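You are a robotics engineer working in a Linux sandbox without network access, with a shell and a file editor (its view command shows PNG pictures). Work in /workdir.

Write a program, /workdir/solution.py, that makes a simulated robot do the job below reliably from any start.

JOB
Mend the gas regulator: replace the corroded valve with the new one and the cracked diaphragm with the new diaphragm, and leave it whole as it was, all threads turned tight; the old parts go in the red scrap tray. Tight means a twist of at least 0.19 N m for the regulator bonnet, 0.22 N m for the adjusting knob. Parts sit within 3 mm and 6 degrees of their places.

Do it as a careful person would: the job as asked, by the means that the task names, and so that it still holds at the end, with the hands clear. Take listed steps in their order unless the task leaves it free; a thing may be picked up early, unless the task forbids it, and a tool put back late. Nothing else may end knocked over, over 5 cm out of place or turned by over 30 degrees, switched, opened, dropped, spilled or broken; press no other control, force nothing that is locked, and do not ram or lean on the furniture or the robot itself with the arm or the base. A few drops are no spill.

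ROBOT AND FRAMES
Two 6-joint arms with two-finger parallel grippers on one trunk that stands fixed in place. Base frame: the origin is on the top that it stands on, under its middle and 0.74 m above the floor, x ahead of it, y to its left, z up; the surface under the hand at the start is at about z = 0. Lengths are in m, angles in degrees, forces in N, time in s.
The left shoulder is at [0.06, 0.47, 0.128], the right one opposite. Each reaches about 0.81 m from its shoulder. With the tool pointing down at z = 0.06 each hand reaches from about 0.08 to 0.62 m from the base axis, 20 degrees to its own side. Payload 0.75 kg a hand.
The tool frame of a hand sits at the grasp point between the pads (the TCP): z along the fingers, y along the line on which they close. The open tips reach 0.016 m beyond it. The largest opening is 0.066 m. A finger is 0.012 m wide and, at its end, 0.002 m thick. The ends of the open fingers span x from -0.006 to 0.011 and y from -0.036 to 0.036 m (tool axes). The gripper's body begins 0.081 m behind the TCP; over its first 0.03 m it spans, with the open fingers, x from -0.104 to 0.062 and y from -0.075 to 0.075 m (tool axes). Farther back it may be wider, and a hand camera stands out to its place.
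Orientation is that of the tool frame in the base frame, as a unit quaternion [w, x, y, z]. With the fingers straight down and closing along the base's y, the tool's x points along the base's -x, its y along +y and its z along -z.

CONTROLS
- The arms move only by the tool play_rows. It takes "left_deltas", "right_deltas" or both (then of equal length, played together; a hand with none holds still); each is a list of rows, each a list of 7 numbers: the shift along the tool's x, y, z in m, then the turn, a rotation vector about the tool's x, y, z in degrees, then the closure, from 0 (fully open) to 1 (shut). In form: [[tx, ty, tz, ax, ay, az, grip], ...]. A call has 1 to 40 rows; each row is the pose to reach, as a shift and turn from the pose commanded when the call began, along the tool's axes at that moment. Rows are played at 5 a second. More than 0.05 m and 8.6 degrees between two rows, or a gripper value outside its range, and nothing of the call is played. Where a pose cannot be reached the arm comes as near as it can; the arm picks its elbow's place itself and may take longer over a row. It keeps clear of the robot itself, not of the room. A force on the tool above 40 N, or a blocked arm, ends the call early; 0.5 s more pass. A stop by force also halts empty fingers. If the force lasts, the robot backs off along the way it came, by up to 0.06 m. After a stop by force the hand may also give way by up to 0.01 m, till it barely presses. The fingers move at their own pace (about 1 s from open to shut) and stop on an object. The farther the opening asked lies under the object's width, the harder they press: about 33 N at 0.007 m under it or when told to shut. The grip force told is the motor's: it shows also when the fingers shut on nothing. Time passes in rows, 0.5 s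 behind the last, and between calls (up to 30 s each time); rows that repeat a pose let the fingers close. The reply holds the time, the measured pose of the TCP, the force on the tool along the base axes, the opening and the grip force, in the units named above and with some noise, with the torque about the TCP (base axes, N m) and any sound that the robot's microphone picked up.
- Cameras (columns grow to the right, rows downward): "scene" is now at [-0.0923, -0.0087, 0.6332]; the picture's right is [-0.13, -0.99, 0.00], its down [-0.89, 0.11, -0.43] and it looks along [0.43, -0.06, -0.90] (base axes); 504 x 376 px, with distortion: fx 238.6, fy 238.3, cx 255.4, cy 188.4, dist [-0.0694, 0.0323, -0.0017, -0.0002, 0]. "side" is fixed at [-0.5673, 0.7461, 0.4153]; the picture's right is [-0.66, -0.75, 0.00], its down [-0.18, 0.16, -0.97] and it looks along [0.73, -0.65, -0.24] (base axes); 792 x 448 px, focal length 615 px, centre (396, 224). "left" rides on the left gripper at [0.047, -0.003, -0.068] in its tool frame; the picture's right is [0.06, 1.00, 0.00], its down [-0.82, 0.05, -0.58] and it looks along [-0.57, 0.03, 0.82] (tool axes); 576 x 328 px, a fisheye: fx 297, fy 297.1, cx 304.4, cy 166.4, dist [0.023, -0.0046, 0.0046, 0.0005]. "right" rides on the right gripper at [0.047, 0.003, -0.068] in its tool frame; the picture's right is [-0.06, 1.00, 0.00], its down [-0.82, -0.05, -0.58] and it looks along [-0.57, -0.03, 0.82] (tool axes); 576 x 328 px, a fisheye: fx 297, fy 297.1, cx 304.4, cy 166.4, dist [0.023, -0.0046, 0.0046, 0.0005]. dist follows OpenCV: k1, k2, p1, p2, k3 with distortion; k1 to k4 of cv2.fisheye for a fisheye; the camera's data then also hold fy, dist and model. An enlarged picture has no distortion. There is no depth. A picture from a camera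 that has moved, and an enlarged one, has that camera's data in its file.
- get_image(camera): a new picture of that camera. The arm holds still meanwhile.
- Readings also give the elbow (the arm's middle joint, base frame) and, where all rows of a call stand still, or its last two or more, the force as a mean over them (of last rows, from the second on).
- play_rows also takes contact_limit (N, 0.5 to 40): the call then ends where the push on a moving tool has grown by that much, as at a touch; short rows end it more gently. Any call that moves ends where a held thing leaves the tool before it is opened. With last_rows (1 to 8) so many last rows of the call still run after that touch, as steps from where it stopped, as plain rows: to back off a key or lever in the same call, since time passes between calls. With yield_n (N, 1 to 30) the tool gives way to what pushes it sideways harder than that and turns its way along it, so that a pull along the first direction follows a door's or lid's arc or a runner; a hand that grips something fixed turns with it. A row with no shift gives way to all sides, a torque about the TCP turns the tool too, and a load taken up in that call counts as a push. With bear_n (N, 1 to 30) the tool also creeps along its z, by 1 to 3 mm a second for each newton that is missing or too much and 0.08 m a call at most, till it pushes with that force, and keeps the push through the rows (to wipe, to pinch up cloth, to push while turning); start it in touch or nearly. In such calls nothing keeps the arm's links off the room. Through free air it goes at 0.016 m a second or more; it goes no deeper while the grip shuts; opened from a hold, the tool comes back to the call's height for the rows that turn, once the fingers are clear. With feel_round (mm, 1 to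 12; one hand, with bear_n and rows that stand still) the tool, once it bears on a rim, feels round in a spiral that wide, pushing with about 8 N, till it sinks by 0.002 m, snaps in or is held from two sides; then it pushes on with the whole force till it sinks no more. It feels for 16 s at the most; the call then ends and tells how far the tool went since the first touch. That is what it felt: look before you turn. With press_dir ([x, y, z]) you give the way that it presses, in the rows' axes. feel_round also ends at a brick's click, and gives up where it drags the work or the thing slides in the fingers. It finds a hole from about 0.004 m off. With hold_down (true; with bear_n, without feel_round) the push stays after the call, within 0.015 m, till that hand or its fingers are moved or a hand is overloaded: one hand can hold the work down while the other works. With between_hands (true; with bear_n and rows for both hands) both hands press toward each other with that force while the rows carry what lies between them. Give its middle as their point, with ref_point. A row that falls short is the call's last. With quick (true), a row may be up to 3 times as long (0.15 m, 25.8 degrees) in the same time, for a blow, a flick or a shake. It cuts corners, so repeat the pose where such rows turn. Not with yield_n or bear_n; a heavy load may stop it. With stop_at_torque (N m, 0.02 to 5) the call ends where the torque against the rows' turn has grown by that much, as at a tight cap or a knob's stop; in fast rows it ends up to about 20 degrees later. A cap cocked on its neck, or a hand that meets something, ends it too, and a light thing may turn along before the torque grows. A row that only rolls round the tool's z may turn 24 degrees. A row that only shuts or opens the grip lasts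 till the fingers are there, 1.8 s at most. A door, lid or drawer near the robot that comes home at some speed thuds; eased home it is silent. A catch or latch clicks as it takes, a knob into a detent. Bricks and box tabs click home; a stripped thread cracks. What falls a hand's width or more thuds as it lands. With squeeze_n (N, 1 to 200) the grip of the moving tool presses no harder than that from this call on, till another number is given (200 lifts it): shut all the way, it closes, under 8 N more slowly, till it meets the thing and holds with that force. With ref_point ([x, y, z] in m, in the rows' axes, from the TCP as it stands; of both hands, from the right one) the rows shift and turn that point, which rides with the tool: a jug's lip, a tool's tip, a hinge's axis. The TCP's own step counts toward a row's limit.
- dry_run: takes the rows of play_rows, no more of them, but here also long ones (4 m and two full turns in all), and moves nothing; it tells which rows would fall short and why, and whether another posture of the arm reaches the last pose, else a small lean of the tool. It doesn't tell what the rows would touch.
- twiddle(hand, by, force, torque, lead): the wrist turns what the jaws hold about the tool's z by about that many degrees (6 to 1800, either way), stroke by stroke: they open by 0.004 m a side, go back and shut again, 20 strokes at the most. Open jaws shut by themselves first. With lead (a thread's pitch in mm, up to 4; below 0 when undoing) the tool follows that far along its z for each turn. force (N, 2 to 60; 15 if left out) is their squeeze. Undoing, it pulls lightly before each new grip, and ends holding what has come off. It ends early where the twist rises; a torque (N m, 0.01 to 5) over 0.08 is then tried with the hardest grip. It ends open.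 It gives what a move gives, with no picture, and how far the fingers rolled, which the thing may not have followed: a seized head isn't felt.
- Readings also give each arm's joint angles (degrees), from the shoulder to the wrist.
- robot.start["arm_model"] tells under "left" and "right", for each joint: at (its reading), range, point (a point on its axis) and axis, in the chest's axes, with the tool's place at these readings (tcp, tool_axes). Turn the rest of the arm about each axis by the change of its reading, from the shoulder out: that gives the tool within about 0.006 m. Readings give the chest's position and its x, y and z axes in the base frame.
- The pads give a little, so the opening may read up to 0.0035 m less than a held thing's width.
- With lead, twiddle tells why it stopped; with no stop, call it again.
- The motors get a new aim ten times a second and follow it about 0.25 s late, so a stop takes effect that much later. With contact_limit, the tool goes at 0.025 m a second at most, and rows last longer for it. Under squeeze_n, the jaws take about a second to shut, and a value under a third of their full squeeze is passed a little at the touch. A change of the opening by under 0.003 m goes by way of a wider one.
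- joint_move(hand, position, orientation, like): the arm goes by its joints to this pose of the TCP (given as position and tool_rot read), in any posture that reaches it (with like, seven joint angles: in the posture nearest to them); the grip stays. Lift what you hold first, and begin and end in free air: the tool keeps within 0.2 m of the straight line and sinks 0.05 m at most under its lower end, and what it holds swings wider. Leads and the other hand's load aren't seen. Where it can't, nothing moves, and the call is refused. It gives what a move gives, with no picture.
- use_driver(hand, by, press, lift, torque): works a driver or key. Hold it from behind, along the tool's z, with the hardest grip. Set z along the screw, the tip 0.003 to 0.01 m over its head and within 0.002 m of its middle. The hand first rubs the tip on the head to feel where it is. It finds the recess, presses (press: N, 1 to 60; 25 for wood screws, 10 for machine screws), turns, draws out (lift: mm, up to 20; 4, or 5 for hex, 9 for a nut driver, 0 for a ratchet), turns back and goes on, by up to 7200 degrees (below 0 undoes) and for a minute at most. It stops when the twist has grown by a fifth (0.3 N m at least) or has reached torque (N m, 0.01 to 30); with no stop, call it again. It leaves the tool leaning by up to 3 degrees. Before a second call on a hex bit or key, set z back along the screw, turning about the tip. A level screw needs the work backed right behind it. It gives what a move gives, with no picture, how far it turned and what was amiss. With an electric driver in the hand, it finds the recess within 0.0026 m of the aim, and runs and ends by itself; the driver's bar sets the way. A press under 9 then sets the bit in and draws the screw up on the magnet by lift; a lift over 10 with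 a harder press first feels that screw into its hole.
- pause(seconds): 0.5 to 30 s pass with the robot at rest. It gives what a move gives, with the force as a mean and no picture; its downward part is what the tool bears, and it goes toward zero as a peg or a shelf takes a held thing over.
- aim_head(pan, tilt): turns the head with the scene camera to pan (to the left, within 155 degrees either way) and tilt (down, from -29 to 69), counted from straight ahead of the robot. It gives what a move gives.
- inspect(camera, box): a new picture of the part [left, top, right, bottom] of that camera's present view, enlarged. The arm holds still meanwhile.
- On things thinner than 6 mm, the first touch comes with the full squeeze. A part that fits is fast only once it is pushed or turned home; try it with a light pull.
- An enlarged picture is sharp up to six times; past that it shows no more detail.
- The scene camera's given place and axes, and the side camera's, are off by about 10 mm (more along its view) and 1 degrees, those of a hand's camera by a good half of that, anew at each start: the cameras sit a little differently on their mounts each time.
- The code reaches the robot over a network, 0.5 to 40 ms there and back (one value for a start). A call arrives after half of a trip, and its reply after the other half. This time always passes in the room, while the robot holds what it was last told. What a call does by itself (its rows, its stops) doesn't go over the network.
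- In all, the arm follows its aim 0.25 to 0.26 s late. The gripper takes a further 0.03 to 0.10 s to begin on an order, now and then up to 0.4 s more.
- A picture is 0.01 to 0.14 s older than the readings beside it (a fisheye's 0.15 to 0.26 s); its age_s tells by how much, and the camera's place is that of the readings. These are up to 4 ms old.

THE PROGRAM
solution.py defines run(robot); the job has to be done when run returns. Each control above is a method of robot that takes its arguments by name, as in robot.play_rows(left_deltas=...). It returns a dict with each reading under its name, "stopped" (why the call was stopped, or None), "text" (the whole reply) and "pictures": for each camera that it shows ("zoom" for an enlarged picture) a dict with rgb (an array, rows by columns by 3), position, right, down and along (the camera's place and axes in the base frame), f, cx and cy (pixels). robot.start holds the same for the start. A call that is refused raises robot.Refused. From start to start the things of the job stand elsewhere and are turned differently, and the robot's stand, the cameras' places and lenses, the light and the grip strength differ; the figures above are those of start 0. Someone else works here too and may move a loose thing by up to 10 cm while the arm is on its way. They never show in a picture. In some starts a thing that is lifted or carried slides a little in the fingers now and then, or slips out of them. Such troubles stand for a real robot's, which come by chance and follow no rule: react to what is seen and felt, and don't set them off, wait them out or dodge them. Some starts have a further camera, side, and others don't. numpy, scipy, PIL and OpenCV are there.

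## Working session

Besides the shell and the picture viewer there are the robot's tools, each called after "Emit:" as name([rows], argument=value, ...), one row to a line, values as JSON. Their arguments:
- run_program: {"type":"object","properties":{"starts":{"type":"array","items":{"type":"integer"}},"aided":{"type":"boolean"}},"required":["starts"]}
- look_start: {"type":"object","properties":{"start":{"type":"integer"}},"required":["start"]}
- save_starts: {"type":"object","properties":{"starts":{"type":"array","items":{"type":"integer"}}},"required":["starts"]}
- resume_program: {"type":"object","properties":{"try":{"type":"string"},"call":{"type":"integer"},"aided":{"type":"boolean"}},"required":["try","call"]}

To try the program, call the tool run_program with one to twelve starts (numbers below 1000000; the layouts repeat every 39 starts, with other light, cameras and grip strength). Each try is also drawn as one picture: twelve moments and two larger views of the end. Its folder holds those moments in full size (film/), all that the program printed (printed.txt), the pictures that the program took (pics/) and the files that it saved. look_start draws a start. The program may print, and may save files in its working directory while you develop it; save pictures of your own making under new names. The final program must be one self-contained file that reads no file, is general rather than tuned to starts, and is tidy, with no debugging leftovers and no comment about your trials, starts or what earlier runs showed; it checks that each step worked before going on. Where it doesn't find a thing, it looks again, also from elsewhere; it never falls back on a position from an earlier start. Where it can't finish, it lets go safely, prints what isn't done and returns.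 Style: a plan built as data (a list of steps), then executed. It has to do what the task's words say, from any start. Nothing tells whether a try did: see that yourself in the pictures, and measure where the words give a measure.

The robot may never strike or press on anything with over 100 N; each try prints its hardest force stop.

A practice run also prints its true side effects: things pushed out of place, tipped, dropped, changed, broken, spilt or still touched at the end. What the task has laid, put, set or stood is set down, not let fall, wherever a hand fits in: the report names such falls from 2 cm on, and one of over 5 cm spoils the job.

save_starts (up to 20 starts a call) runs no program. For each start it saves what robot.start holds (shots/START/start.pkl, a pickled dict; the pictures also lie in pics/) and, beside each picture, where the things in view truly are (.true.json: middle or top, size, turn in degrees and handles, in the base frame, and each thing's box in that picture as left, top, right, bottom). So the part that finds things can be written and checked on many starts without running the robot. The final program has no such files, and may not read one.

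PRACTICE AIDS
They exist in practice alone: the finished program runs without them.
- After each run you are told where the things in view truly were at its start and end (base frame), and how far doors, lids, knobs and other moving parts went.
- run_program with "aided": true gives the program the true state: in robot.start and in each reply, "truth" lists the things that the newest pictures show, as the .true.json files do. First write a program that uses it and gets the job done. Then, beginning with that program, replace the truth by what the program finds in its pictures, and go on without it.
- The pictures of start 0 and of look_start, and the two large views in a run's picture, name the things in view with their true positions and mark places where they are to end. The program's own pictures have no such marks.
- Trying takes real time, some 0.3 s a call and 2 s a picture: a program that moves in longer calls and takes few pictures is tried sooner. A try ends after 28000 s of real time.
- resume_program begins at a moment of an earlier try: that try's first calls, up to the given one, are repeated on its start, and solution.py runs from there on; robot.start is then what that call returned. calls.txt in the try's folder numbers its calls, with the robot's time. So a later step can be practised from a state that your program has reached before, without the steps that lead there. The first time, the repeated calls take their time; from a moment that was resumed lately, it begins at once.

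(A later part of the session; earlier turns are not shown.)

```bash
cd /workdir && cat src/c_shapes.py src/d_sight.py src/e_calibration.py
```

```text
# ---------------------------------------------------------------- shapes

NO_EDGES = np.zeros((0, 3)), np.zeros((0, 3))


def straight_edges(ends, spacing):
    """Points along straight lines, and the lines' directions there."""
    points, tangents = [NO_EDGES[0]], [NO_EDGES[1]]
    for a, b in ends:
        count = int(norm(b - a) / spacing + 0.5)
        points.append(a + (np.arange(count)[:, None] + 0.5) / max(count, 1) * (b - a))
        tangents.append(np.tile(unit(b - a), (count, 1)))
    return np.vstack(points), np.vstack(tangents)


class Lathe:
    """A body of revolution. Its outline runs from the foot outward and up: (radius, height) in mm."""

    CELL = 0.1 * MM

    def __init__(self, outline, dull=(), spacing=1.2):
        self.outline = np.array(outline) * MM
        self.dull, self.spacing = dull, spacing * MM
        self.radius, self.height = self.outline.max(0)
        self.foot = self.outline[self.outline[:, 1] == self.outline[:, 1].min(), 0].max()
        sides = np.roll(self.outline, -1, 0) - self.outline
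        self.normals = unit(sides[:, ::-1] * [1, -1])
        both_halves = np.zeros((int(self.height / self.CELL) + 22, 2 * int(self.radius / self.CELL) + 23), np.uint8)
        middle = both_halves.shape[1] // 2
        for mirror in (1, -1):
            corners = self.outline * [mirror, 1] / self.CELL + [middle, 10]
            cv2.fillPoly(both_halves, [np.round(corners).astype(np.int32)], 1)
        depth = (cv2.distanceTransform(1 - both_halves, cv2.DIST_L2, 5) - cv2.distanceTransform(both_halves, cv2.DIST_L2, 5))
        self.field = depth[:, middle:] * self.CELL
        self.rims, self.middle = circles(self.outline, 12), self.height / 2 * UP

    def distance(self, points):
        cell = np.stack([points[..., 2] / self.CELL + 10, np.hypot(points[..., 0], points[..., 1]) / self.CELL], -1)
        near = np.clip(np.round(cell), 0, np.array(self.field.shape) - 1).astype(int)
        beyond = np.linalg.norm(cell - near, axis=-1) * self.CELL
        return self.field[near[..., 0], near[..., 1]] + np.where(beyond > self.CELL, beyond, 0)

    def edges(self, eye):
        """Rims and silhouette lines that face the eye."""
        found, lines = [], []
        for k, (r, z) in enumerate(self.outline):
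            if k in self.dull:
                continue
            count = int(2 * math.pi * r / self.spacing)
            a = np.arange(count) * 2 * math.pi / max(count, 1)
            outward = np.c_[np.cos(a), np.sin(a), np.zeros(count)]
            facing = np.max([nr * (outward @ eye - r) + nz * (eye[2] - z) for nr, nz in self.normals[[k - 1, k]]], 0) > 0
            found.append((r * outward[facing] + z * UP, np.cross(UP, outward[facing])))
        for (r, z), (r2, z2), (nr, nz) in zip(self.outline, np.roll(self.outline, -1, 0), self.normals):
            cosine = (r - nz * (eye[2] - z) / nr) / max(norm(eye[:2]), 1e-9) if nr > 0.1 else 1
            if abs(cosine) < 1:
                for outward in (toward(heading(eye) + s * math.degrees(math.acos(cosine))) for s in (1, -1)):
                    lines.append((r * outward + z * UP, r2 * outward + z2 * UP))
        found.append(straight_edges(lines, self.spacing))
        return tuple(np.vstack(column) for column in zip(*found))


class Box:
    """A block between two corners in mm; with a spacing, the rim of its top counts as edges."""

    def __init__(self, low, high, spacing=None):
        self.low, self.high, self.spacing = np.array(low) * MM, np.array(high) * MM, spacing

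    def distance(self, points):
        beyond = np.maximum(self.low - points, points - self.high)
        return np.linalg.norm(np.maximum(beyond, 0), axis=-1) + np.minimum(beyond.max(-1), 0)

    def edges(self, eye):
        if self.spacing is None:
            return NO_EDGES
        (x0, y0, _), (x1, y1, z) = self.low, self.high
        corners = np.array([[x0, y0, z], [x1, y0, z], [x1, y1, z], [x0, y1, z]])
        return straight_edges(zip(corners, np.roll(corners, 1, 0)), self.spacing * MM)


class Group:
    """Shapes at fixed poses to each other."""

    def __init__(self, members):
        self.members = [member if isinstance(member, tuple) else (member, Pose([0, 0, 0])) for member in members]

    def distance(self, points):
        return np.min([shape.distance(pose.into(points)) for shape, pose in self.members], 0)

    def edges(self, eye):
        found = [(pose, *shape.edges(pose.into(eye))) for shape, pose in self.members]
        return (np.vstack([pose.out(points) for pose, points, _ in found]),
                np.vstack([tangents @ pose.axes.T for pose, _, tangents in found]))


class Fingers:
    """The two tapering fingers at an opening, in the tool's frame."""

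    FRONT, BACK, INSIDE, OUTSIDE = (8.65 * MM, 0.2), (-1.35 * MM, -0.39), (0.0, 0.115), (1.45 * MM, 0.447)

    def __init__(self, width):
        self.width = width

    def corner(self, face, flank, up, side):
        return np.array([face[0] + face[1] * up, side * (self.width / 2 + flank[0] + flank[1] * up), TIP - up])

    def distance(self, points):
        x, y, up = points[..., 0], np.abs(points[..., 1]) - self.width / 2, TIP - points[..., 2]
        front, back, inside, outside = (a + b * up for a, b in (self.FRONT, self.BACK, self.INSIDE, self.OUTSIDE))
        front = np.where(up > 0.055, 0.03, front)
        return np.max([x - front, back - x, inside - y, y - np.minimum(outside, 0.029), -up, up - 0.075], 0)

    def edges(self, eye):
        lines = []
        for side in (1, -1):
            lines += [[self.corner(face, flank, up, side) for up in (0.0, 0.03)]
                      for face, flank in ((self.FRONT, self.OUTSIDE), (self.BACK, self.INSIDE))]
            lines.append([self.corner(face, self.INSIDE, 0.0, side) for face in (self.FRONT, self.BACK)])
        return straight_edges(lines, 0.5 * MM)

# ---------------------------------------------------------------- pictures

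# Tints are log(red / green), log(blue / green) and log(green), each less the table's: their mean and their spread.
COLOURS = {
    "plate": ((-0.37, 0.04, -0.15), (0.09, 0.06, 0.5)),
    "tray": ((0.68, 0.04, -0.8), (0.25, 0.1, 0.8)),
    "board": ((-0.03, -0.18, 0.3), (0.07, 0.06, 0.4)),
    "paper": ((-0.17, 0.07, 0.35), (0.08, 0.09, 0.45)),
    "brass": ((0.05, -0.62, -0.2), (0.16, 0.21, 0.8)),
    "orange": ((0.62, -0.15, -0.35), (0.2, 0.11, 0.7)),
    "red": ((0.8, 0.02, -0.8), (0.3, 0.12, 0.8)),
    "green": ((-0.5, -0.03, -0.1), (0.13, 0.12, 0.8)),
    "blue": ((-0.45, 0.65, -0.6), (0.22, 0.22, 0.8)),
    "white": ((-0.23, 0.09, 0.65), (0.07, 0.07, 0.35)),
    "steel": ((-0.22, 0.14, 0.35), (0.08, 0.07, 0.55)),
    "grey": ((-0.19, 0.06, -0.25), (0.07, 0.07, 0.4)),
    "black": ((-0.18, 0.13, -1.35), (0.14, 0.15, 0.6)),
}


class Picture:
    """An enlarged picture, which has no distortion, with the pose of its camera and the table's tint in that camera."""

    def __init__(self, zoom, camera, screens=(), table=0.0):
        self.zoom, self.rgb = zoom, zoom["rgb"]
        self.f, self.centre = zoom["f"], np.array([zoom["cx"], zoom["cy"]]) - 0.5
        self.size = np.array(self.rgb.shape[1::-1])
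        self.camera, self.screens, self.table = camera, list(screens), table

    def project(self, points):
        local = self.camera.into(points)
        return local[..., :2] / np.maximum(local[..., 2:], 1e-4) * self.f + self.centre

    def rays(self, pixels):
        flat = (np.asarray(pixels) - self.centre) / self.f
        return unit(np.concatenate([flat, np.ones_like(flat[..., :1])], -1)) @ self.camera.axes.T

    def on_plane(self, pixels, point, normal=UP):
        rays = self.rays(pixels)
        return self.camera.origin + rays * ((point - self.camera.origin) @ normal / (rays @ normal))[..., None]

    def scale(self, point):
        """Pixels a metre at a point."""
        return self.f / max(self.camera.into(point)[2], 0.01)

    def sample(self, layer, points, outside=0.0):
        """What a map of the picture holds where points appear."""
        pixels = np.round(np.clip(self.project(points), -1, self.size)).astype(int) + 1
        border = [(1, 1), (1, 1)] + [(0, 0)] * (layer.ndim - 2)
        return np.pad(layer, border, constant_values=outside)[pixels[..., 1], pixels[..., 0]]

    @cached_property
    def tints(self):
        red, green, blue = np.moveaxis(np.log(cv2.GaussianBlur(self.rgb.astype(np.float32), (0, 0), 0.8) + 3), -1, 0)
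        return np.dstack([red - green, blue - green, green])

    def likeness(self, colour):
        mean, spread = COLOURS[colour]
        return np.exp(-0.5 * np.sum(((self.tints - self.table - mean) / spread) ** 2, -1)).astype(np.float32)

    def slopes_at(self, blur):
        smooth = cv2.GaussianBlur(np.sqrt(self.rgb * np.float32(128)), (0, 0), blur)
        return [cv2.Sobel(smooth, cv2.CV_32F, *order, scale=1 / 8) for order in ((1, 0), (0, 1))]

    @cached_property
    def slopes(self):
        return self.slopes_at(1.0)

    @cached_property
    def edge_maps(self):
        """For twelve directions, at half size, how clearly an edge of that direction runs near each pixel."""
        gx, gy = (slope[::2, ::2] for slope in self.slopes_at(1.4))
        across = [np.linalg.norm(gx * math.cos(a) + gy * math.sin(a), axis=2) for a in np.arange(12) * math.pi / 12]
        clear = [np.maximum(across[k] - 2 * across[k - 6] - 0.4, 0) for k in range(12)]
        return [cv2.GaussianBlur(c / (c + 2), (0, 0), 1.0) for c in clear]

    def shows(self, points, own=None, others=()):
        """Which points lie in the picture with nothing between them and the camera."""
        pixels = self.project(points)
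        seen = np.all((pixels > 3) & (pixels < self.size - 4), 1)
        near = np.r_[0.4 * 1.25 ** np.arange(9), np.arange(3, 40, 1.5), np.arange(40, 100, 3)] * MM
        path = points[seen, None] + unit(self.camera.origin - points[seen])[:, None] * near[:, None]
        screens = [(*screen, 1 * MM) for screen in self.screens] + [(*other, -0.3 * MM) for other in others]
        clear = np.ones(len(path), bool)
        for shape, pose, margin in screens + ([(*own, -0.2 * MM)] if own else []):
            clear[clear] = shape.distance(pose.into(path[clear])).min(1) > margin
        seen[seen] = clear
        return seen

    def outline(self, shape, pose, others=()):
        """The visible edges of a shape: points and tangents in the shape's frame."""
        points, tangents = shape.edges(pose.into(self.camera.origin))
        seen = self.shows(pose.out(points), (shape, pose), others)
        seen &= np.abs(np.sum(unit(points - pose.into(self.camera.origin)) * tangents, 1)) < 0.97
        return points[seen], tangents[seen]

    def trace(self, points, tangents):
        """Pixels of edge points, and the edges' normals in the picture."""
        pixels = self.project(points)
        along = unit(self.project(points + 1e-4 * tangents) - pixels)
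        return pixels, along[:, ::-1] * [1, -1]

    def nearest_edges(self, pixels, normals, reach):
        """For each pixel, the offset along its normal to the best edge within reach, and how clear that edge is."""
        steps = np.arange(-math.ceil(reach) - 1, math.ceil(reach) + 2)
        spots = (pixels[:, None] + normals[:, None] * steps[:, None]).astype(np.float32)
        gx, gy = (cv2.remap(slope, spots[..., 0], spots[..., 1], cv2.INTER_LINEAR) for slope in self.slopes)
        nx, ny = normals[:, None, :1], normals[:, None, 1:]
        across, along = np.linalg.norm(gx * nx + gy * ny, axis=2), np.linalg.norm(gx * ny - gy * nx, axis=2)
        before, here, after = across[:, :-2], across[:, 1:-1], across[:, 2:]
        clear = np.maximum(here - 2 * along[:, 1:-1] - 0.4, 0) * ((here >= before) & (here > after))
        clear = clear / (clear + 1.5)
        offsets = steps[1:-1] + np.clip((after - before) / np.maximum(4 * here - 2 * before - 2 * after, 1e-6), -0.5, 0.5)
        best = np.arange(len(pixels)), np.argmax(clear * np.exp(-2 * (offsets / reach) ** 2), 1)
        return offsets[best], clear[best]


# ---------------------------------------------------------------- fitting shapes to pictures

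@dataclass
class Guess:
    """A pose and how unsure it is: standard deviations of shifts (mm) and turns (degrees) about a point."""
    pose: Pose
    about: np.ndarray
    doubt: tuple
    frame: np.ndarray = None


@dataclass
class Fit:
    pose: Pose
    score: float = 0.0

    def __lt__(self, other):
        return self.score < other.score


def refine(shape, guess, picture, others=(), reaches=(9, 7, 5, 4, 3, 3, 2.5, 2.5)):
    """Moves a shape until its edges lie on those in a picture."""
    pose, pivot = guess.pose, guess.pose.into(guess.about)
    frame = np.eye(3) if guess.frame is None else guess.frame
    prior = np.kron(np.eye(2), frame.T) / (np.array(guess.doubt) * np.repeat([MM, math.pi / 180], 3))[:, None]
    for count, reach in enumerate(reaches):
        if count % 4 == 0:
            outline, tangents = picture.outline(shape, pose, others)
            if len(outline) < 5:
                return Fit(pose)
        about, points = pose.out(pivot), pose.out(outline)
        pixels, normals = picture.trace(points, tangents @ pose.axes.T)
        offsets, clear = picture.nearest_edges(pixels, normals, reach)
        slant = np.sum(normals * (pixels - picture.centre), 1) / picture.f
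        pull = np.c_[normals, -slant] @ picture.camera.axes.T * picture.f / picture.camera.into(points)[:, 2:]
        weight = np.sqrt(clear) / (1 + (2.5 * offsets / reach) ** 2) / (0.6 * reach)
        strayed = np.r_[guess.about - about, np.radians(turn_of(guess.pose.axes @ pose.axes.T))]
        rows = np.vstack([prior, np.c_[pull, np.cross(points - about, pull)] * weight[:, None]])
        step = np.linalg.lstsq(rows, np.r_[prior @ strayed, offsets * weight], rcond=None)[0]
        pose = pose.turned(turn(np.degrees(step[3:])), about).shifted(step[:3])
    return Fit(pose, np.sum(clear * np.exp(-(offsets / 1.5) ** 2)) / (len(points) + 15))


def sweep(shape, guess, picture, radius, normal, others=()):
    """The best few poses, and their scores, that lie within a radius of a guess in a plane."""
    points, tangents = picture.outline(shape, guess.pose, others)
    if len(points) < 15:
        return []
    pixels, normals = picture.trace(guess.pose.out(points), tangents @ guess.pose.axes.T)
    reach = int(min(radius * picture.scale(guess.about) / 2, 110)) + 1
    maps = np.pad(picture.edge_maps, ((0, 0), (reach, reach + 1), (reach, reach + 1)))
    directions = np.round(np.arctan2(normals[:, 1], normals[:, 0]) * 12 / math.pi).astype(int) % 12
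    total = np.zeros((2 * reach + 1, 2 * reach + 1), np.float32)
    for k, (u, v) in zip(directions, np.round(pixels / 2).astype(int)):
        total += maps[k, v:v + 2 * reach + 1, u:u + 2 * reach + 1]
    peaks = np.argwhere(total == ndimage.maximum_filter(total, 5))
    found = []
    for v, u in sorted(peaks, key=lambda peak: -total[tuple(peak)])[:3]:
        spot = picture.on_plane(picture.project(guess.about) + 2.0 * (np.array([u, v]) - reach), guess.about, normal)
        found.append((total[v, u] / (len(points) + 15), guess, spot - guess.about))
    return found


def search(shape, guesses, picture, radius, others=(), level=True, keep=5):
    """Fits, the best first, near any of the guesses: along the table, or else across the line of sight."""
    found = []
    for guess in guesses:
        found += sweep(shape, guess, picture, radius, UP if level else unit(guess.about - picture.camera.origin), others)
    fits = []
    for _, guess, shift in sorted(found, key=lambda item: -item[0])[:keep]:
        fits.append(refine(shape, replace(guess, pose=guess.pose.shifted(shift), about=guess.about + shift), picture, others))
    return sorted(fits, reverse=True)


# ---------------------------------------------------------------- self-calibration

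TABLE = (0.0, 0.48), (-0.45, 0.45)


def top_view(picture, cell, area=TABLE, height=0.0):
    """The picture redrawn on a level grid (rows along x, columns along y), the grid, and where it is well seen."""
    grid = np.stack(np.meshgrid(*(np.arange(*span, cell) for span in area), [height], indexing="ij"), -1)[:, :, 0]
    pixels = picture.project(grid).astype(np.float32)
    steep = unit(picture.camera.origin - grid)[..., 2] > 0.5
    seen = steep & np.all((pixels > 2) & (pixels < picture.size - 3), -1)
    return cv2.remap(picture.rgb, pixels[..., 0], pixels[..., 1], cv2.INTER_CUBIC), grid, seen


def grain_marks(picture):
    """Marks in the table's grain: their places, their rays in the camera's frame and their descriptions."""
    rgb, grid, seen = top_view(picture, 1 * MM)
    red, green, blue = np.moveaxis(cv2.GaussianBlur(rgb, (0, 0), 2).astype(np.float32) + 1, -1, 0)
    wood = seen & (red > 45) & (red > 1.08 * green) & (red < 2 * green) & (blue > 0.55 * green)
    grey = cv2.cvtColor(rgb, cv2.COLOR_RGB2GRAY).astype(np.float32) + 4
    grain = np.clip(128 + 500 * np.log(cv2.GaussianBlur(grey, (0, 0), 0.8) / cv2.GaussianBlur(grey, (0, 0), 10)), 0, 255)
    grain, mask = grain.astype(np.uint8), cv2.erode(wood.astype(np.uint8), np.ones((13, 13)))
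    sift = cv2.SIFT_create(contrastThreshold=0.02, edgeThreshold=14)
    marks = {mark.pt: mark for mark in sift.detect(grain, mask) if mark.size > 2.2}
    marks = sorted(marks.values(), key=lambda mark: -mark.response)[:1200]
    if len(marks) < 20:
        return None
    for mark in marks:
        mark.angle = 0
    marks, descriptions = sift.compute(grain, marks)
    places = grid[0, 0] + np.array([(mark.pt[1] - 0.25, mark.pt[0] - 0.25, 0) for mark in marks]) * MM
    return places[:, :2].astype(np.float32), unit(picture.camera.into(places)), np.sqrt(descriptions / descriptions.sum(1)[:, None])


def shared_marks(first, second):
    """The rays, in both cameras, of the marks that two pictures share."""
    likeness = np.where(cdist(first[0], second[0]) < 0.09, first[2] @ second[2].T, 0)
    partner = likeness.argmax(1)
    runner_up, best = np.partition(likeness, -2, 1)[:, -2:].T
    chosen = np.flatnonzero((1 - best < 0.7 * (1 - runner_up)) & (best > 0.85))
    if len(chosen) >= 12:
        agree = cv2.findHomography(first[0][chosen] / MM, second[0][partner[chosen]] / MM, cv2.RANSAC, 1.5)[1]
        chosen = chosen[agree.ravel() > 0]
    if len(chosen) < 12:
        return None
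    chosen = chosen[::1 + len(chosen) // 80]
    return first[1][chosen], second[1][partner[chosen]]


def find_fingertips(pictures, arm):
    """The point between the open fingertips in the camera's frame, or None. Blending the pictures blurs all else."""
    blend = np.mean([picture.rgb for picture in pictures], 0).astype(np.float32)
    picture = Picture({**pictures[0].zoom, "rgb": blend}, arm.nominal_mount)
    tips, sight = TIP * UP, unit(TIP * UP - arm.nominal_mount.origin)
    guesses = [Guess(Pose(depth * sight), tips + depth * sight, (5, 5, 5, 1, 1, 1)) for depth in np.arange(-16, 16.1, 1) * MM]
    fits = search(Fingers(OPENING), guesses, picture, 0.02, level=False, keep=10)
    return picture.camera.into(fits[0].pose.out(tips)) if fits and fits[0].score > 0.6 else None


def calibrate(arms, views, fingertips):
    """Finds the arms' errors and the scene camera's, so that all views agree on the grain of the table.

    A view is a picture with its arm and joint readings, or with None twice for the scene camera.
    Returns the scene camera's correction and how many marks fit in each view."""
    marks = [grain_marks(picture) for picture, _, _ in views]
    pairs = [(i, j, shared_marks(marks[i], marks[j])) for i, j in combinations(range(len(views)), 2)
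             if marks[i] and marks[j] and (views[i][1] or views[j][1])]
    pairs = [pair for pair in pairs if pair[2]]
    if not pairs:
        raise Failed("the cameras do not recognise the table")
    owners = np.concatenate([np.tile([i, j], (len(rays[0]), 1)) for i, j, rays in pairs])
    rays = np.concatenate([np.stack(rays, 1) for _, _, rays in pairs])
    spread = np.r_[ERROR_SPREAD, ERROR_SPREAD, [15 * MM] * 3, [1.5] * 3]

    def misses(x):
        errors = x * spread
        for arm, own in zip(arms, errors[:-6].reshape(2, -1)):
            arm.set_errors(own)
        scene = Pose(errors[-6:-3], turn(errors[-3:]))
        cameras = [arm.tool_at(q).carry(arm.mount) if arm else picture.camera.carry(scene) for picture, arm, q in views]
        origins, axes = np.array([c.origin for c in cameras])[owners], np.array([c.axes for c in cameras])[owners]
        sights = np.einsum("nkij,nkj->nki", axes, rays)
        lengths = -origins[..., 2] / sights[..., 2]
        places = origins + sights * lengths[..., None]
        apart = (places[:, 0] - places[:, 1])[:, :2] / (0.0017 * lengths.mean(1, keepdims=True))
        tips = [(arm.mount.out(seen) - TIP * UP) / (0.03 * MM) for arm, seen in fingertips]
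        return np.concatenate([apart.ravel(), *tips, 2 * x]), scene

    x, count = np.zeros(len(spread)), 2 * len(rays)
    for tolerance in (60, 15, 4, 1.5, 1):
        weights = np.ones(len(misses(x)[0]))
        weights[:count] = 1 / np.hypot(1, np.linalg.norm(misses(x)[0][:count].reshape(-1, 2), axis=1) / tolerance).repeat(2) ** 2
        x = least_squares(lambda x: weights * misses(x)[0], x, method="lm", max_nfev=4 * len(x)).x
    left, scene = misses(x)
    fitting = np.linalg.norm(left[:count].reshape(-1, 2), axis=1) < 2
    return scene, np.bincount(owners[fitting].ravel(), minlength=len(views))
```

```bash
cd /workdir && cat src/f_things.py src/g_bench.py src/h_eyes.py
```

```text
# ---------------------------------------------------------------- the things of the job (mm)

VALVE = Lathe([(0, 0), (6, 0), (7, 1), (7, 8.9), (7.3, 9.4), (7, 10), (7, 21), (6, 22), (3.95, 22), (0, 22)], (4,), 0.6)
DIAPHRAGM = Lathe([(0, 14), (8, 14), (8, 0), (23, 0), (23, 2.8), (11.2, 2.8), (11.2, 17.6), (9.85, 19), (0, 19)])
RING = Lathe([(17.4, 0), (22, 0), (23, 1), (23, 11), (22, 12), (17.4, 12)])
SPRING = Lathe([(14, 0), (16.1, 2.1), (16.1, 36), (14, 38), (12.1, 36), (12.1, 2.1)], (0, 3))
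BUTTON = Lathe([(0, 0), (10, 0), (11, 1), (11, 6), (16, 6), (16, 13.45), (14.5, 15), (0, 15)])
BONNET = Lathe([(0, 58), (18, 58), (18, 25), (26.5, 22), (26.5, 0), (30, 0), (30, 25.1), (22.2, 31.2), (22, 63.2), (16.6, 69.3),
                (9, 69.3), (9, 74.7), (17.4, 77.5), (17.4, 88.5), (15.6, 90.5), (0, 90.5)], (1, 2, 3), 1.5)
HOUSING = Lathe([(0, 14), (20, 14), (20, 32.4), (34, 32.4), (34, 56), (32, 58), (26.2, 58), (26.2, 70), (25.2, 72), (24.1, 72),
                 (23.6, 66), (8, 66), (8, 58), (0, 58)], (1, 2, 12), 1.5)
GAUGE = Lathe([(0, 35), (25, 35), (25, 55.3), (21.6, 55), (0, 55)], (1,), 3)
BODY = Group([HOUSING, (GAUGE, Pose([0.0427, 0.0545, 0])), (GAUGE, Pose([-0.0427, 0.0545, 0])),
              Box((-95, -65, 0), (95, 75, 14), 5), Box((-93, -14, 32), (-30, 14, 60)), Box((30, -10, 36), (61, 10, 56)),
              Box((-35, 24, 38), (35, 42, 52))])
BOARD = Box((-100, -130, 0), (100, 130, 9), 5)
TRAY = Group([Box((-75, -60, 0), (75, 60, 0.5), 4), Box((-71.5, -56.5, 0), (71.5, 56.5, 4), 8),
              *(Box((x, -60, 0), (x + 3, 60, 27), 4) for x in (-75, 72)),
              *(Box((-75, y, 0), (75, y + 3, 27), 4) for y in (-60, 57))])
LEAFLET_SLOPE = Pose([0, 0, 0], turn([63, 0, 0]))
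LEAFLET = Group([(Box((-210, 0, -80), (210, 297, 0), 8), LEAFLET_SLOPE)])
ROBOT_STAND = Group([Box((-50, -50, 0), (50, 50, 55)), Box((-40, -40, 0), (40, 40, 110)),
                     (Box((-20, -20, 0), (20, 20, 600)), Pose([0, 0, 0.1], turn([0, -14, 0]))),
                     *(Box((-150, y - 110, 0), (170, y + 110, 40)) for y in (470, -470)),
                     *(Box((-10, y - 70, 0), (130, y + 70, 160)) for y in (470, -470))])


@dataclass(eq=False)
class Fixture:
    """A large thing, first spotted as a rectangle of one colour: its half sides, and its pose on the thing."""
    name: str
    shape: object
    colour: str
    half_sides: tuple
    face: Pose
    pose: Pose = None


@dataclass(eq=False)
class Part:
    """A part of the regulator. Its pose is that of its foot; it has none while it is held or lost."""
    name: str
    shape: Lathe
    seat: float             # height of its foot in the regulator
    grip: tuple             # height on it and width at which it is pinched while it stands
    fallen_grip: tuple      # the same while it does not
    rests: tuple            # the tilts at which it can lie, but for standing
    paint: list             # colours, the main one first, each with circles (radius, height) that show it
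    thread: float = 0.0     # how much higher it sits before it is screwed down
    sharpness: float = 1.0  # how well its edges show
    pose: Pose = None
    supposed: Pose = None   # where it may still be while it is lost

    def lose(self, pose):
        self.pose, self.supposed = None, pose

    @property
    def centre(self):
        return self.pose.out(self.shape.middle)

    def floor(self, pose):
        """The height of its lowest point at a pose."""
        return pose.out(self.shape.rims)[:, 2].min()

    @property
    def pinch(self):
        """Where the fingertips meet it, how wide it is there, and how much deeper they go."""
        height, width = np.array(self.grip if self.pose.tilt < 30 else self.fallen_grip) * MM
        return self.pose.out(height * UP), width, width / 10 * math.sin(math.radians(self.pose.tilt)) ** 2


def fixtures():
    return [Fixture("regulator", BODY, "plate", (95, 70), Pose([0, 0.005, 0.014])),
            Fixture("tray", TRAY, "tray", (75, 60), Pose([0, 0, 0.018])),
            Fixture("board", BOARD, "board", (100, 130), Pose([0, 0, 0.009])),
            Fixture("leaflet", LEAFLET, "paper", (210, 148), LEAFLET_SLOPE.carry(Pose([0, 0.148, 0])))]


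def parts():
    valve, stem = (VALVE, 58, (13, 14), (12, 14), (90, 180)), [(7, 4), (7, 13), (7, 18), (5, 22), (5, 0)]
    diaphragm, disc = (DIAPHRAGM, 66, (9, 22.4), (1.4, 46), (129, 180)), [(16, 2.8), (20, 2.8), (14, 0), (19, 0)]
    return [Part("corroded valve", *valve, [("green", stem)]),
            Part("new valve", *valve, [("brass", stem), ("black", [(2, 22)]), ("brass", [(2, 0)])]),
            Part("cracked diaphragm", *diaphragm, [("grey", disc)]),
            Part("new diaphragm", *diaphragm, [("orange", disc)]),
            Part("ring", RING, 69, (6.5, 46), (6, 46), (90,), [("white", [(19.7, 12), (19.7, 0), (23, 6)])]),
            Part("spring", SPRING, 69, (25, 32), (19, 32), (90,), [("blue", [(14, 0), (16.1, 10), (16.1, 19), (16.1, 28), (14, 38)])]),
            Part("button", BUTTON, 101, (9.5, 32), (9.5, 32), (52, 90, 180), [("steel", [(5, 15), (11, 15), (4, 0), (8, 0), (16, 10)])]),
            Part("bonnet", BONNET, 59, (50, 43.4), (45, 43.4), (98, 180), [("red", [(30, 12), (26, 28.2), (22.1, 45), (28, 0)])],
                 thread=4.5, sharpness=0.7)]


# ---------------------------------------------------------------- what is known of the bench

class Bench:
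    def __init__(self):
        self.regulator, self.tray, self.board, self.leaflet = self.fixtures = fixtures()
        self.parts = {part.name: part for part in parts()}

    def solids(self, without=None, near=None):
        """Shapes and poses of the things whose places are known."""
        things = [thing for thing in (*self.fixtures, *self.parts.values()) if thing.pose and thing is not without]
        return [(thing.shape, thing.pose) for thing in things if near is None or norm((thing.pose.origin - near)[:2]) < 0.17]

    def gap(self, points, without=None):
        """Distance to the nearest thing but the table."""
        solids = self.solids(without) + [(ROBOT_STAND, Pose([0, 0, 0]))]
        return np.min([shape.distance(pose.into(points)) for shape, pose in solids], 0)

    def distance(self, points, without=None):
        return np.minimum(self.gap(points, without), points[..., 2])

    def clearance(self, points):
        """Distance to the nearest thing, counting lost parts where they may still be."""
        lost = [part for part in self.parts.values() if part.supposed and not part.pose]
        return np.min([self.distance(points)] + [part.shape.distance(part.supposed.into(points)) for part in lost], 0)

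    def first_hit(self, picture, pixel, without):
        """Where the sight through a pixel meets the table or a known thing."""
        ray, eye = picture.rays(pixel), picture.camera.origin
        path = eye + ray * ((np.arange(min(0.16, eye[2] - 0.03), -0.002, -0.001) - eye[2]) / min(ray[2], -0.05))[:, None]
        return path[np.argmax(self.distance(path, without) <= 0.5 * MM)]

    def top_under(self, part, place, share=1.0):
        """Height of the highest thing at a place, within a share of a part's width."""
        column = place + circles([(r, z) for r in np.linspace(0, share * part.shape.radius + 2 * MM, 8)
                                  for z in np.arange(0, 0.15, 0.001) - place[2]], 6)
        return column[self.distance(column, part) <= 0.5 * MM, 2].max()

    def fallen(self, part, pose):
        """Where a part comes down if it falls straight from a pose."""
        return pose.shifted(min(self.top_under(part, pose.out(part.shape.middle), 0.2) - part.floor(pose), 0) * UP)

    def seat(self, part):
        return self.regulator.pose.carry(Pose(part.seat * MM * UP))

    def seated(self, part, pose, slack=1.0):
        miss = self.seat(part).into(pose.origin)
        rise = miss[2] - np.clip(miss[2], 0, part.thread * MM)
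        return norm(miss[:2]) < 2 * MM * slack and -4 * MM < rise < 1.8 * MM * slack and pose.tilt < 4 * slack

    def in_cup(self, point):
        return norm(self.regulator.pose.into(point)[:2]) < 0.024

    def neighbours(self, part):
        """The parts that lie loose close to a part."""
        return [other for other in self.parts.values() if other.pose and other is not part
                and not self.lies(other, "seat") and norm(other.centre - part.centre) < 0.09]

    def move(self, fixture, pose):
        """Takes a newly measured pose of a fixture, and with it of the parts on it."""
        for part in self.parts.values():
            if fixture.pose and part.pose and np.all(np.abs(fixture.pose.into(part.centre)[:2]) < np.array(fixture.half_sides) * MM):
                part.pose = pose.carry(fixture.pose.relate(part.pose))
        fixture.pose = pose

    def lies(self, part, goal):
        """Whether a part is in its seat, in the tray, or aside on the table."""
        if goal == "seat":
            return self.seated(part, part.pose)
        if goal == "tray":
            return bool(np.all(np.abs(self.tray.pose.into(part.pose.out(part.shape.rims))) < [0.074, 0.059, 0.04]))
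        return part.floor(part.pose) < 0.018

    def places(self, part, goal):
        """Where a part's foot may be set, each place with a cost."""
        if goal == "seat":
            return [(0.0, self.seat(part).origin + part.thread * MM * UP)]
        if goal == "tray":
            x, y = np.array([0.064, 0.045]) - max(part.shape.radius, 0.02)
            spots = self.tray.pose.out(lattice(np.linspace(-x, x, 9), np.linspace(-y, y, 3), [4 * MM]))
            gaps, least = np.full(len(spots), 1.0), 3 * MM
        else:
            spots = lattice(np.arange(0.08, 0.44, 0.015), np.arange(-0.35, 0.36, 0.015), [0.0])
            gaps, least = self.gap(spots + 4 * MM * UP, part) - part.shape.radius, 0.015
        for other in self.parts.values():
            if other.pose and other is not part:
                apart = np.linalg.norm((spots - other.centre)[:, :2], axis=1) - other.shape.radius - part.shape.radius
                gaps = np.minimum(gaps, apart - other.shape.height / 4)
        costs = 3 * np.maximum(1 - gaps / 0.035, 0) + 6 * np.linalg.norm(spots - self.regulator.pose.origin, axis=1)
        return [(cost, spot) for cost, spot, gap in zip(costs, spots, gaps) if gap > least]


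# ---------------------------------------------------------------- finding things in pictures

FISHEYE_F, FISHEYE_CENTRE, FISHEYE_SIZE = 297, np.array([304.4, 166.4]), (576, 328)
WIDE_BOX = (90, 0, 520, 328)
GLIMPSED, RECOGNISED, CLEAR = 0.18, 0.36, 0.5       # scores of fits
TILES = lattice([0.13, 0.38], [-0.27, 0.0, 0.27], [0.0])


class Eyes:
    """The cameras. None stands for the scene camera, an arm for the camera on its hand."""

    def __init__(self, robot):
        self.robot, self.lens = robot, robot.start["pictures"]["scene"]
        self.scene = Pose(self.lens["position"], np.c_[self.lens["right"], self.lens["down"], self.lens["along"]])
        self.tables = {}

    def take(self, arm, box):
        reply = self.robot.inspect(camera=arm.hand if arm else "scene", box=[int(side) for side in box])
        screens = [(Fingers(arm.width), arm.tool)] if arm else []
        return Picture(reply["pictures"]["zoom"], arm.camera if arm else self.scene, screens, self.tables.get(arm, 0.0))

    def glance(self, arm, point, size):
        """An enlarged picture that spans about a size round a point."""
        sight = (arm.camera if arm else self.scene).into(point)
        if arm:
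            middle = FISHEYE_CENTRE + FISHEYE_F * math.atan2(norm(sight[:2]), sight[2]) * unit(sight[:2])
            half, whole = np.full(2, FISHEYE_F * math.atan(size / 2 / norm(sight))), FISHEYE_SIZE
        else:
            middle = sight[:2] / sight[2] * self.lens["f"] + [self.lens["cx"], self.lens["cy"]]
            half, whole = np.array([0.5, 0.39]) * size * self.lens["f"] / sight[2], self.lens["rgb"].shape[1::-1]
        middle = np.clip(middle, 0, whole)
        return self.take(arm, np.r_[np.maximum(middle - half, 0), np.minimum(middle + half, whole)])

    def tiles(self):
        return [self.glance(None, point, 0.38) for point in TILES]

    def learn_table(self, arm, pictures):
        table = lattice(np.arange(0.05, 0.45, 0.01), np.arange(-0.4, 0.4, 0.01), [0.0])
        tints = np.vstack([picture.sample(picture.tints, table, np.nan) for picture in pictures])
        wood = tints[(tints[:, 0] > 0.08) & (tints[:, 0] < 0.5) & (tints[:, 2] > 4)]
        self.tables[arm] = np.median(wood, 0)


def spot_fixture(fixture, picture):
    """The best few poses at which a fixture's rectangle has much of its colour just inside and little just outside."""
    likeness = cv2.GaussianBlur(picture.likeness(fixture.colour), (0, 0), 1.5)
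    along = np.linspace(-0.9, 0.9, 7)
    border = np.vstack([lattice([-1, 1], along, [0]), lattice(along, [-1, 1], [0])])
    inner, outer = (fixture.face.out(border * (np.r_[fixture.half_sides, 0] + grown) * MM) for grown in (-10, 10))
    places = lattice(np.arange(0.05, 0.62, 0.01), np.arange(-0.48, 0.45, 0.01), [0.0])
    yaws, scores = np.arange(-180, 0, 6), []
    for yaw in yaws:
        inside, outside = (picture.sample(likeness, places[:, None] + rim @ turn([0, 0, yaw]).T, np.nan) for rim in (inner, outer))
        scores.append(np.nansum(inside - outside, 1) / (4 + np.isfinite(inside - outside).sum(1)))
    scores = np.array(scores)
    for _ in range(5):
        k, n = np.unravel_index(scores.argmax(), scores.shape)
        yield Pose(places[n], turn([0, 0, yaws[k]]))
        scores[np.ix_(np.abs(wrap(yaws - yaws[k], 180)) < 25, np.linalg.norm(places - places[n], axis=1) < 0.06)] = -1


def fit_fixture(fixture, picture, near, radius, yaws=(0,), others=()):
    foot, facing = at(near.origin, 0), heading(near.axes[:, 0])
    guesses = [Guess(Pose(foot, turn([0, 0, facing + yaw])), foot + 0.03 * UP, (9, 9, 0.7, 0.1, 0.1, 3)) for yaw in yaws]
    fits = search(fixture.shape, guesses, picture, radius, others)
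    return fits[0] if fits else Fit(near)


def spot_part(part, picture, bench):
    """Places where a patch of a part's colour and size stands out, each with how clearly it does."""
    likeness = picture.likeness(part.paint[0][0])
    scale = picture.scale(picture.on_plane(picture.size / 2, 0.01 * UP))
    blur = 0.7 * part.shape.radius * scale
    patches = cv2.GaussianBlur(likeness, (0, 0), blur) - cv2.GaussianBlur(likeness, (0, 0), 2.5 * blur)
    peaks = np.argwhere((patches == ndimage.maximum_filter(patches, int(4 * blur))) & (patches > 0.04))
    found = []
    for v, u in sorted(peaks, key=lambda peak: -patches[tuple(peak)])[:12]:
        hit = bench.first_hit(picture, np.array([u, v]), part)
        drawn = LEAFLET.distance(bench.leaflet.pose.into(hit)) < 1 * MM
        if TABLE[0][0] - 0.05 < hit[0] < bench.leaflet.pose.origin[0] + 0.1 and abs(hit[1]) < TABLE[1][1] and not drawn:
            spot = picture.on_plane(np.array([u, v]), hit + min(part.shape.radius, part.shape.height / 2) * UP)
            found.append((patches[v, u] * (1 if hit[2] < 0.012 else 0.3), spot, hit[2]))
    return found


def painted(part, pose, picture, others):
    """The share of a part's visible surface that has its colour, for the colour that fits worst.

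    Faces that look down lie in shadow, and polished steel mirrors the table unless it looks up."""
    shares = []
    for colour, rims in part.paint:
        points = circles(np.array(rims) * MM, 12)
        facing, upward = (part.shape.distance(points + 1.5 * MM * way) / (1.5 * MM)
                          for way in (unit(pose.into(picture.camera.origin) - points), pose.axes[2]))
        points = pose.out(points[(facing > 0.27) & (upward > (0.8 if colour == "steel" else -0.35))])
        points = points[picture.shows(points, (part.shape, pose), others)]
        if len(points) >= 5:
            shares.append(np.mean(picture.sample(picture.likeness(colour), points) > 0.08))
    return min(shares, default=0.5)


def recognise(part, picture, poses, radius, others, trust, tool=None):
    """The best fit of a part, lying or in a tool's fingers, near any of some poses. Trust weighs what the edges show."""
    doubt, frame = ((4, 1.5, 4, 4, 12, 4), tool.axes) if tool else ((5, 5, 2, 8, 8, 8), None)

    def weighed(fits):
        return max((Fit(fit.pose, fit.score * trust(fit.pose) / part.sharpness) for fit in fits), default=Fit(None))

    def best(poses, radius, level):
        guesses = [Guess(pose, pose.out(part.shape.middle), doubt, frame) for pose in poses]
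        return weighed(search(part.shape, guesses, picture, radius, others, level, keep=min(4 + len(poses) // 2, 14)))

    unmoved = Guess(poses[0], poses[0].out(part.shape.middle), (0.5, 0.5, 0.5, 1, 1, 1))
    from_above = not tool and unit(picture.camera.origin - unmoved.about)[2] > 0.5
    found = max(best(poses, radius, from_above), weighed([refine(part.shape, unmoved, picture, others, (3, 3, 2.5, 2.5))]))
    for _ in range(2):
        if not GLIMPSED < found.score < CLEAR:
            break
        centre = found.pose.out(part.shape.middle)
        sight = unit(centre - picture.camera.origin)
        nearby = [found.pose.turned(turn(picture.camera.axes @ tilt), centre).shifted(depth * MM * sight)
                  for tilt in ([0, 0, 0], [7, 0, 0], [-7, 0, 0], [0, 7, 0], [0, -7, 0]) for depth in (-5, 0, 5)]
        found, before = max(found, best(nearby, 0.004, False)), found
        if found.score < before.score + 0.02:
            break
    return found


def recognise_lying(part, picture, poses, radius, bench):
    """A fit counts less where the part's colours are missing, or where it would float or sink into something."""
    others = bench.solids(part, poses[0].origin)

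    def trust(pose):
        gap = abs(bench.distance(pose.out(part.shape.rims), part).min())
        return min(2 * painted(part, pose, picture, others), 1) / (1 + (max(gap - 2 * MM, 0) / (1.5 * MM)) ** 2)

    return recognise(part, picture, poses, radius, others, trust)


def recognise_held(part, picture, expected, tool, bench):
    """A fit counts a little less where the part would have slid in the fingers."""
    ends = np.outer([0, part.shape.height], UP)

    def trust(pose):
        return 1 - 0.2 * np.clip(np.abs(pose.out(ends) - expected.out(ends)).max() / (2 * MM) - 0.5, 0, 1)

    fit = Fit(None)
    for swings, slides in (([0], [0]), (range(-45, 46, 9), [-4, 0, 4, 8]), ([-12, 0, 12], range(12, 37, 4))):
        poses = [expected.turned(turn(degrees * tool.axes[:, 1]), tool.out(PAD)).shifted(slide * MM * tool.axis)
                 for degrees in sorted(swings, key=abs) for slide in sorted(slides, key=abs)]
        fit = max(fit, recognise(part, picture, poses, 0.008, bench.solids(part, tool.origin), trust, tool))
        if fit.score > RECOGNISED:
            break
    return fit


def resting_poses(part, centre, floor):
    """The ways in which a part may lie, or lean on something, round a point."""
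    turns = [(0, 0)] + [(yaw, 14) for yaw in range(0, 360, 45)] + [(yaw, 33) for yaw in range(0, 360, 30) if floor > 0.02]
    for tilt in part.rests:
        turns += [(0, 180)] if tilt == 180 else [(yaw, tilt) for yaw in range(0, 360, 15)]
    poses = []
    for yaw, tilt in turns:
        axes = turn([0, 0, yaw]) @ turn([0, tilt, 0])
        poses.append(Pose(at(centre - axes @ part.shape.middle, floor - (part.shape.rims @ axes[2]).min()), axes))
    return poses
```

```bash
cd /workdir && cat src/i_planner.py; cat mk.py; ls patch.py
```

```text
# ---------------------------------------------------------------- choosing grips and ways

FINGER_PLAY = 0.012
HAND_BODY = np.vstack([lattice(*(np.linspace(a, b, 2 + (b - a) // 25) for a, b in zip(*block))) * MM for block in
                       (((-35, -75, -105), (35, 75, -73)), ((35, -20, -92), (62, 20, -70)), ((-117, -25, -139), (-35, 25, -92)))])
FINGER_HEIGHTS = np.array([0, 5, 11, 18, 26, 36, 48, 62]) * MM
DETOUR_COST = 7.0
CRUISING_HEIGHT, CRUISING_ROOM = 0.15, 0.02
CLEAR_OF_BONNET = 0.175     # height of fingertips that have lifted the bonnet off, or stand well over it


@dataclass
class Load:
    """A part in a hand: its pose in the tool's frame and the opening at which it is held."""
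    arm: Arm
    part: Part
    pose: Pose
    width: float

    @property
    def seen(self):
        return self.arm.tool.carry(self.pose)

    @property
    def slant(self):
        return angle(self.pose.axis, -UP)

    def setting(self, place, yaw, tilt):
        """The pose of the tool that sets the part on a place, with a tilt left to it."""
        righting = turn_of(swing(pointing(0) @ self.pose.axis, UP))
        axes = turn([0, 0, yaw]) @ turn(righting * max(1 - tilt / max(self.slant, 1e-6), 0)) @ pointing(0)
        held = Pose([0, 0, 0], axes).carry(self.pose)
        return Pose(place - at(held.out(self.part.shape.middle), held.out(self.part.shape.rims)[:, 2].min()), axes)


class Planner:
    def __init__(self, bench, arms):
        self.bench, self.arms = bench, arms
        self.shunned = []

    def nearest(self, point):
        return min(self.arms, key=lambda arm: norm(arm.shoulder - point))

    def room(self, arm, joints, width, load=None):
        """For each posture, how much farther than they must the arm and its load keep from everything."""
        fingers = Fingers(width)
        tips = np.array([fingers.corner(face, flank, up, side) for up in FINGER_HEIGHTS for side in (1, -1)
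                         for face in (fingers.FRONT, fingers.BACK) for flank in (fingers.INSIDE, fingers.OUTSIDE)])
        carried = load.pose.out(load.part.shape.rims) if load else np.zeros((0, 3))
        hull = np.vstack([tips, HAND_BODY, carried, np.outer([-0.13, -0.165], UP)])
        needs = np.r_[1.2 * MM + 0.08 * (TIP - tips[:, 2]), [0.008] * len(HAND_BODY), [0.0] * len(carried), [0.05] * 8]
        points = np.array([np.vstack([arm.tool_at(q).out(hull), np.linspace(*arm.links(q)[3][2:4], 6)]) for q in joints])
        return (self.bench.clearance(points) - needs).min(1)

    def route(self, arm, goal, load):
        """A clear way to a posture: up, across and down. A load goes low, an empty hand over all that may have been moved."""
        best = math.inf, None
        heights = np.arange(min(arm.tool.origin[2], arm.tool_at(goal).origin[2]), 0.4, 0.015)
        for cost, height in sorted((height if load else abs(height - CRUISING_HEIGHT), height) for height in heights):
            if cost > best[0]:
                break
            corners = [arm.q, arm.raised(arm.q, height), arm.raised(goal, height), goal]
            up, across, down = ([first] + arm.arc(first, last, 0.012) for first, last in pairwise(corners))
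            joints = up + across + down
            room = self.room(arm, joints, arm.width, load)
            gone = np.r_[0, np.cumsum(np.linalg.norm(np.diff([arm.tool_at(q).origin for q in joints], axis=0), axis=1))]
            if np.all(room > np.minimum(0.012, np.minimum(room[0] + 0.1 * gone, room[-1] + 0.1 * (gone[-1] - gone))) - 2 * MM):
                cost += 10 * max(CRUISING_ROOM - room[len(up):-len(down)].min(), 0)
                best = min(best, (cost, corners), key=lambda way: way[0])
        if best[1] is None:
            self.shunned.append(arm.tool_at(goal))
            raise Mishap(f"the {arm.hand} arm has no clear way")
        legs = [arm.arc(first, last, 0.02 if load else 0.03) for first, last in pairwise(best[1]) if first is not last]
        return [q for leg in legs for q in leg + leg[-1:]]

    def best(self, arm, choices, width):
        """The cheapest of choices (cost, pose of the tool, height that it must be able to rise, ...) that is clear."""
        found = []
        for choice in choices:
            cost, pose, rise = choice[:3]
            low, high = arm.solve(pose), arm.solve(pose.shifted(rise * UP))
            if low is not None and high is not None and np.abs(high - low).max() < 1:
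                cost += (arm.strain(low) + arm.strain(high)) / 2 + 0.15 * abs(high[5] - arm.q[5])
                cost += sum(2.0 for bad in self.shunned
                            if norm(bad.origin - pose.origin) < 0.1 and norm(turn_of(bad.axes @ pose.axes.T)) < 40)
                found.append((cost, low, high, choice))
        best = math.inf, None
        for cost, low, high, choice in sorted(found, key=lambda item: item[0]):
            if cost > best[0]:
                break
            room = self.room(arm, [low], width)[0]
            if room > 0 and choice[2] > 0:
                room = self.room(arm, np.linspace(low, high, 2 + int(choice[2] / 0.018)), width).min()
            if room > 0:
                best = min(best, (cost + 1.5 * max(1 - room / 0.01, 0), choice), key=lambda item: item[0])
        return best

    def viewpoint(self, spot, distance):
        """An arm and a pose of its tool from which its camera has a clear sight of a spot."""
        def choices(arm):
            for yaw in range(0, 360, 30):
                for lean in (-20, 0, 20):
                    axes = pointing(yaw, lean)
                    tool = Pose(spot - axes @ arm.mount.out(distance * UP), axes)
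                    sight = np.linspace(spot, tool.out(arm.mount.origin), 20)[3:]
                    yield abs(lean) / 20 + 5 * (self.bench.gap(sight).min() < 0.008), tool, 0.0

        (cost, choice), arm = min(((self.best(arm, choices(arm), OPENING), arm) for arm in self.arms), key=lambda item: item[0][0])
        if choice is None:
            raise Mishap(f"no camera gets near {np.round(spot, 2)}")
        return arm, choice[1]

    def grasp(self, part, goal):
        """An arm, the pose in which it pinches a part so as to bring it on best, the height of a look before, and the width."""
        upright = swing(UP, part.pose.axis) if part.pose.tilt > 5 else np.eye(3)
        top = part.pose.out(part.shape.rims)[:, 2].max()
        over = self.bench.top_under(part, part.centre) - part.floor(part.pose)

        def choices(arm, groups, point, width, depth):
            for group in groups:
                onward = None
                for axes in group:
                    if axes[2, 2] < -0.57 and abs(axes[2, 1]) < 0.52:
                        pose = Pose(point - axes @ (PAD - depth * UP), axes)
                        load = Load(arm, part, pose.relate(Pose(part.pose.origin, upright)), width)
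                        if onward is None and goal == "table":
                            onward = float(arm is not self.nearest(point))
                        elif onward is None:
                            onward = min(self.set_down(load, goal)[0], DETOUR_COST + 2)
                        yield load.slant / 10 + 4 * abs(axes[2, 1]) + onward, pose, max(top - point[2], over) + 0.012

        for groups, point, width, depth in pinches(part, upright):
            (_, choice), arm = min(((self.best(arm, choices(arm, groups, point, width, depth), width + FINGER_PLAY), arm)
                                    for arm in self.arms), key=lambda item: item[0][0])
            if choice:
                return arm, choice[1], choice[2], width
        return None

    def set_down(self, load, goal, then="seat"):
        """The cost of setting a load down, and the tool's pose, the height of a look before, the place, yaw and tilt."""
        arm, part = load.arm, load.part
        if goal == "seat" and load.slant > 32:
            return math.inf, None
        places = self.bench.places(part, goal)
        if goal == "table":
            taker = self.nearest((self.bench.tray if then == "tray" else self.bench.regulator).pose.origin)
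            places = [(cost + stretch(taker, place) + stretch(arm, place), place) for cost, place in places]
        places = sorted(places, key=lambda item: item[0])
        places = places[:4] + places[4:120:10] if goal != "seat" else places
        rises = [max(self.bench.top_under(part, place) + 0.008 - place[2], 0 if goal == "seat" else 0.032) for _, place in places]
        tipping = math.degrees(math.atan2(part.shape.foot, part.shape.height / 2))
        tilts = [0] if goal == "seat" else [*np.arange(0, tipping - 7, 7), *part.rests, 180]
        for tilt in tilts:
            choices = []
            for (cost, place), rise in zip(places, rises):
                for yaw in range(0, 360, 15 if goal == "seat" else 30):
                    pose = load.setting(place, yaw, tilt)
                    if pose.axis[2] < -0.6:
                        askew = angle(at(pose.carry(load.pose).axis, 0), at(arm.shoulder - place, 0)) / 45 if tilt >= 90 else 0
                        choices.append((cost + askew, pose, rise, place, yaw, tilt))
            cost, choice = self.best(arm, choices, load.width + FINGER_PLAY)
            if choice:
                return cost, choice[1:]
        return math.inf, None

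    def stroke(self, height, width):
        """An arm, a pose of its tool round the regulator's axis, and the longest clear clockwise turn from there."""
        point = self.bench.regulator.pose.out(height * UP)
        arm, strokes = self.nearest(point), []
        for lean in (0, 10, -10, 20, -20, 30, -30):
            run = []
            for yaw in heading(point - arm.shoulder) + np.arange(165, -166, -5):
                pose = Pose(point - pointing(yaw, lean) @ (TIP * UP), pointing(yaw, lean))
                low, high = arm.solve(pose), arm.solve(pose.shifted((CLEAR_OF_BONNET - height) * UP))
                if (low is None or high is None or max(arm.strain(low), arm.strain(high)) > 2.3
                        or abs(low[5]) > math.radians(163) or self.room(arm, [low], width)[0] < 0):
                    run = []
                    continue
                run.append(pose)
                strokes.append((len(run) * (1 - abs(lean) / 60), run[0], 5.0 * (len(run) - 1)))
        _, pose, span = max(strokes, key=lambda stroke: stroke[0], default=(0, None, 0))
        if span < 25:
            raise Failed("no hand can turn the bonnet")
        return arm, pose, span


def pinches(part, upright):
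    """Ways to pinch a part, across it or else end to end: the tool's axes in groups that hold it alike, point, width, depth."""
    yaws = heading(part.pose.axis) + np.arange(0, 360, 15)
    slants = range(-30, 31, 10) if part.pose.tilt < 30 else range(-175, 180, 5)
    yield [[upright @ pointing(yaw, slant) for yaw in yaws] for slant in slants], *part.pinch
    if abs(part.pose.tilt - 90) < 12 and part.shape.height + FINGER_PLAY < OPENING:
        endwise = [pointing(yaw, lean) for yaw in yaws[6::12] for lean in range(-45, 46, 15)]
        yield [endwise], part.centre + (part.shape.foot - 3 * MM) * UP, part.shape.height, 0.0


def spun(tool, degrees):
    """A pose of a tool turned round the upright line through its fingertips."""
    return tool.turned(turn([0, 0, degrees]), tool.out(TIP * UP))


def stretch(arm, place):
    """How awkward a place on the table is for an arm."""
    distance = norm((place - arm.shoulder)[:2])
    return max(distance - 0.52, 0.29 - distance, 0) / 0.03
"""mk.py [last_step] [run first_step]: builds solution.py with the harness; mk.py final: without it"""
import sys,glob,pickle,base64,zlib
src=''.join(open(f).read() for f in sorted(glob.glob('src/*.py')))
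a=sys.argv[1:]
if a!=['final']:
    last=int(a[0]) if a else 99;first=0;res=''
    if len(a)>1:
        first=int(a[2]);st=pickle.load(open(f'runs/{a[1]}/dev.pkl','rb'))[0][first]
        res=base64.b64encode(zlib.compress(pickle.dumps(st))).decode();print('resume at call',st['call'])
    src+=open('dev.py').read()+f'\nFIRST,LAST_STEP,RESUME={first},{last},{res!r}\n'
    if glob.glob('patch.py'): src+=open('patch.py').read()
open('solution.py','w').write(src);compile(src,'solution.py','exec')ls: cannot access 'patch.py': No such file or directory
```

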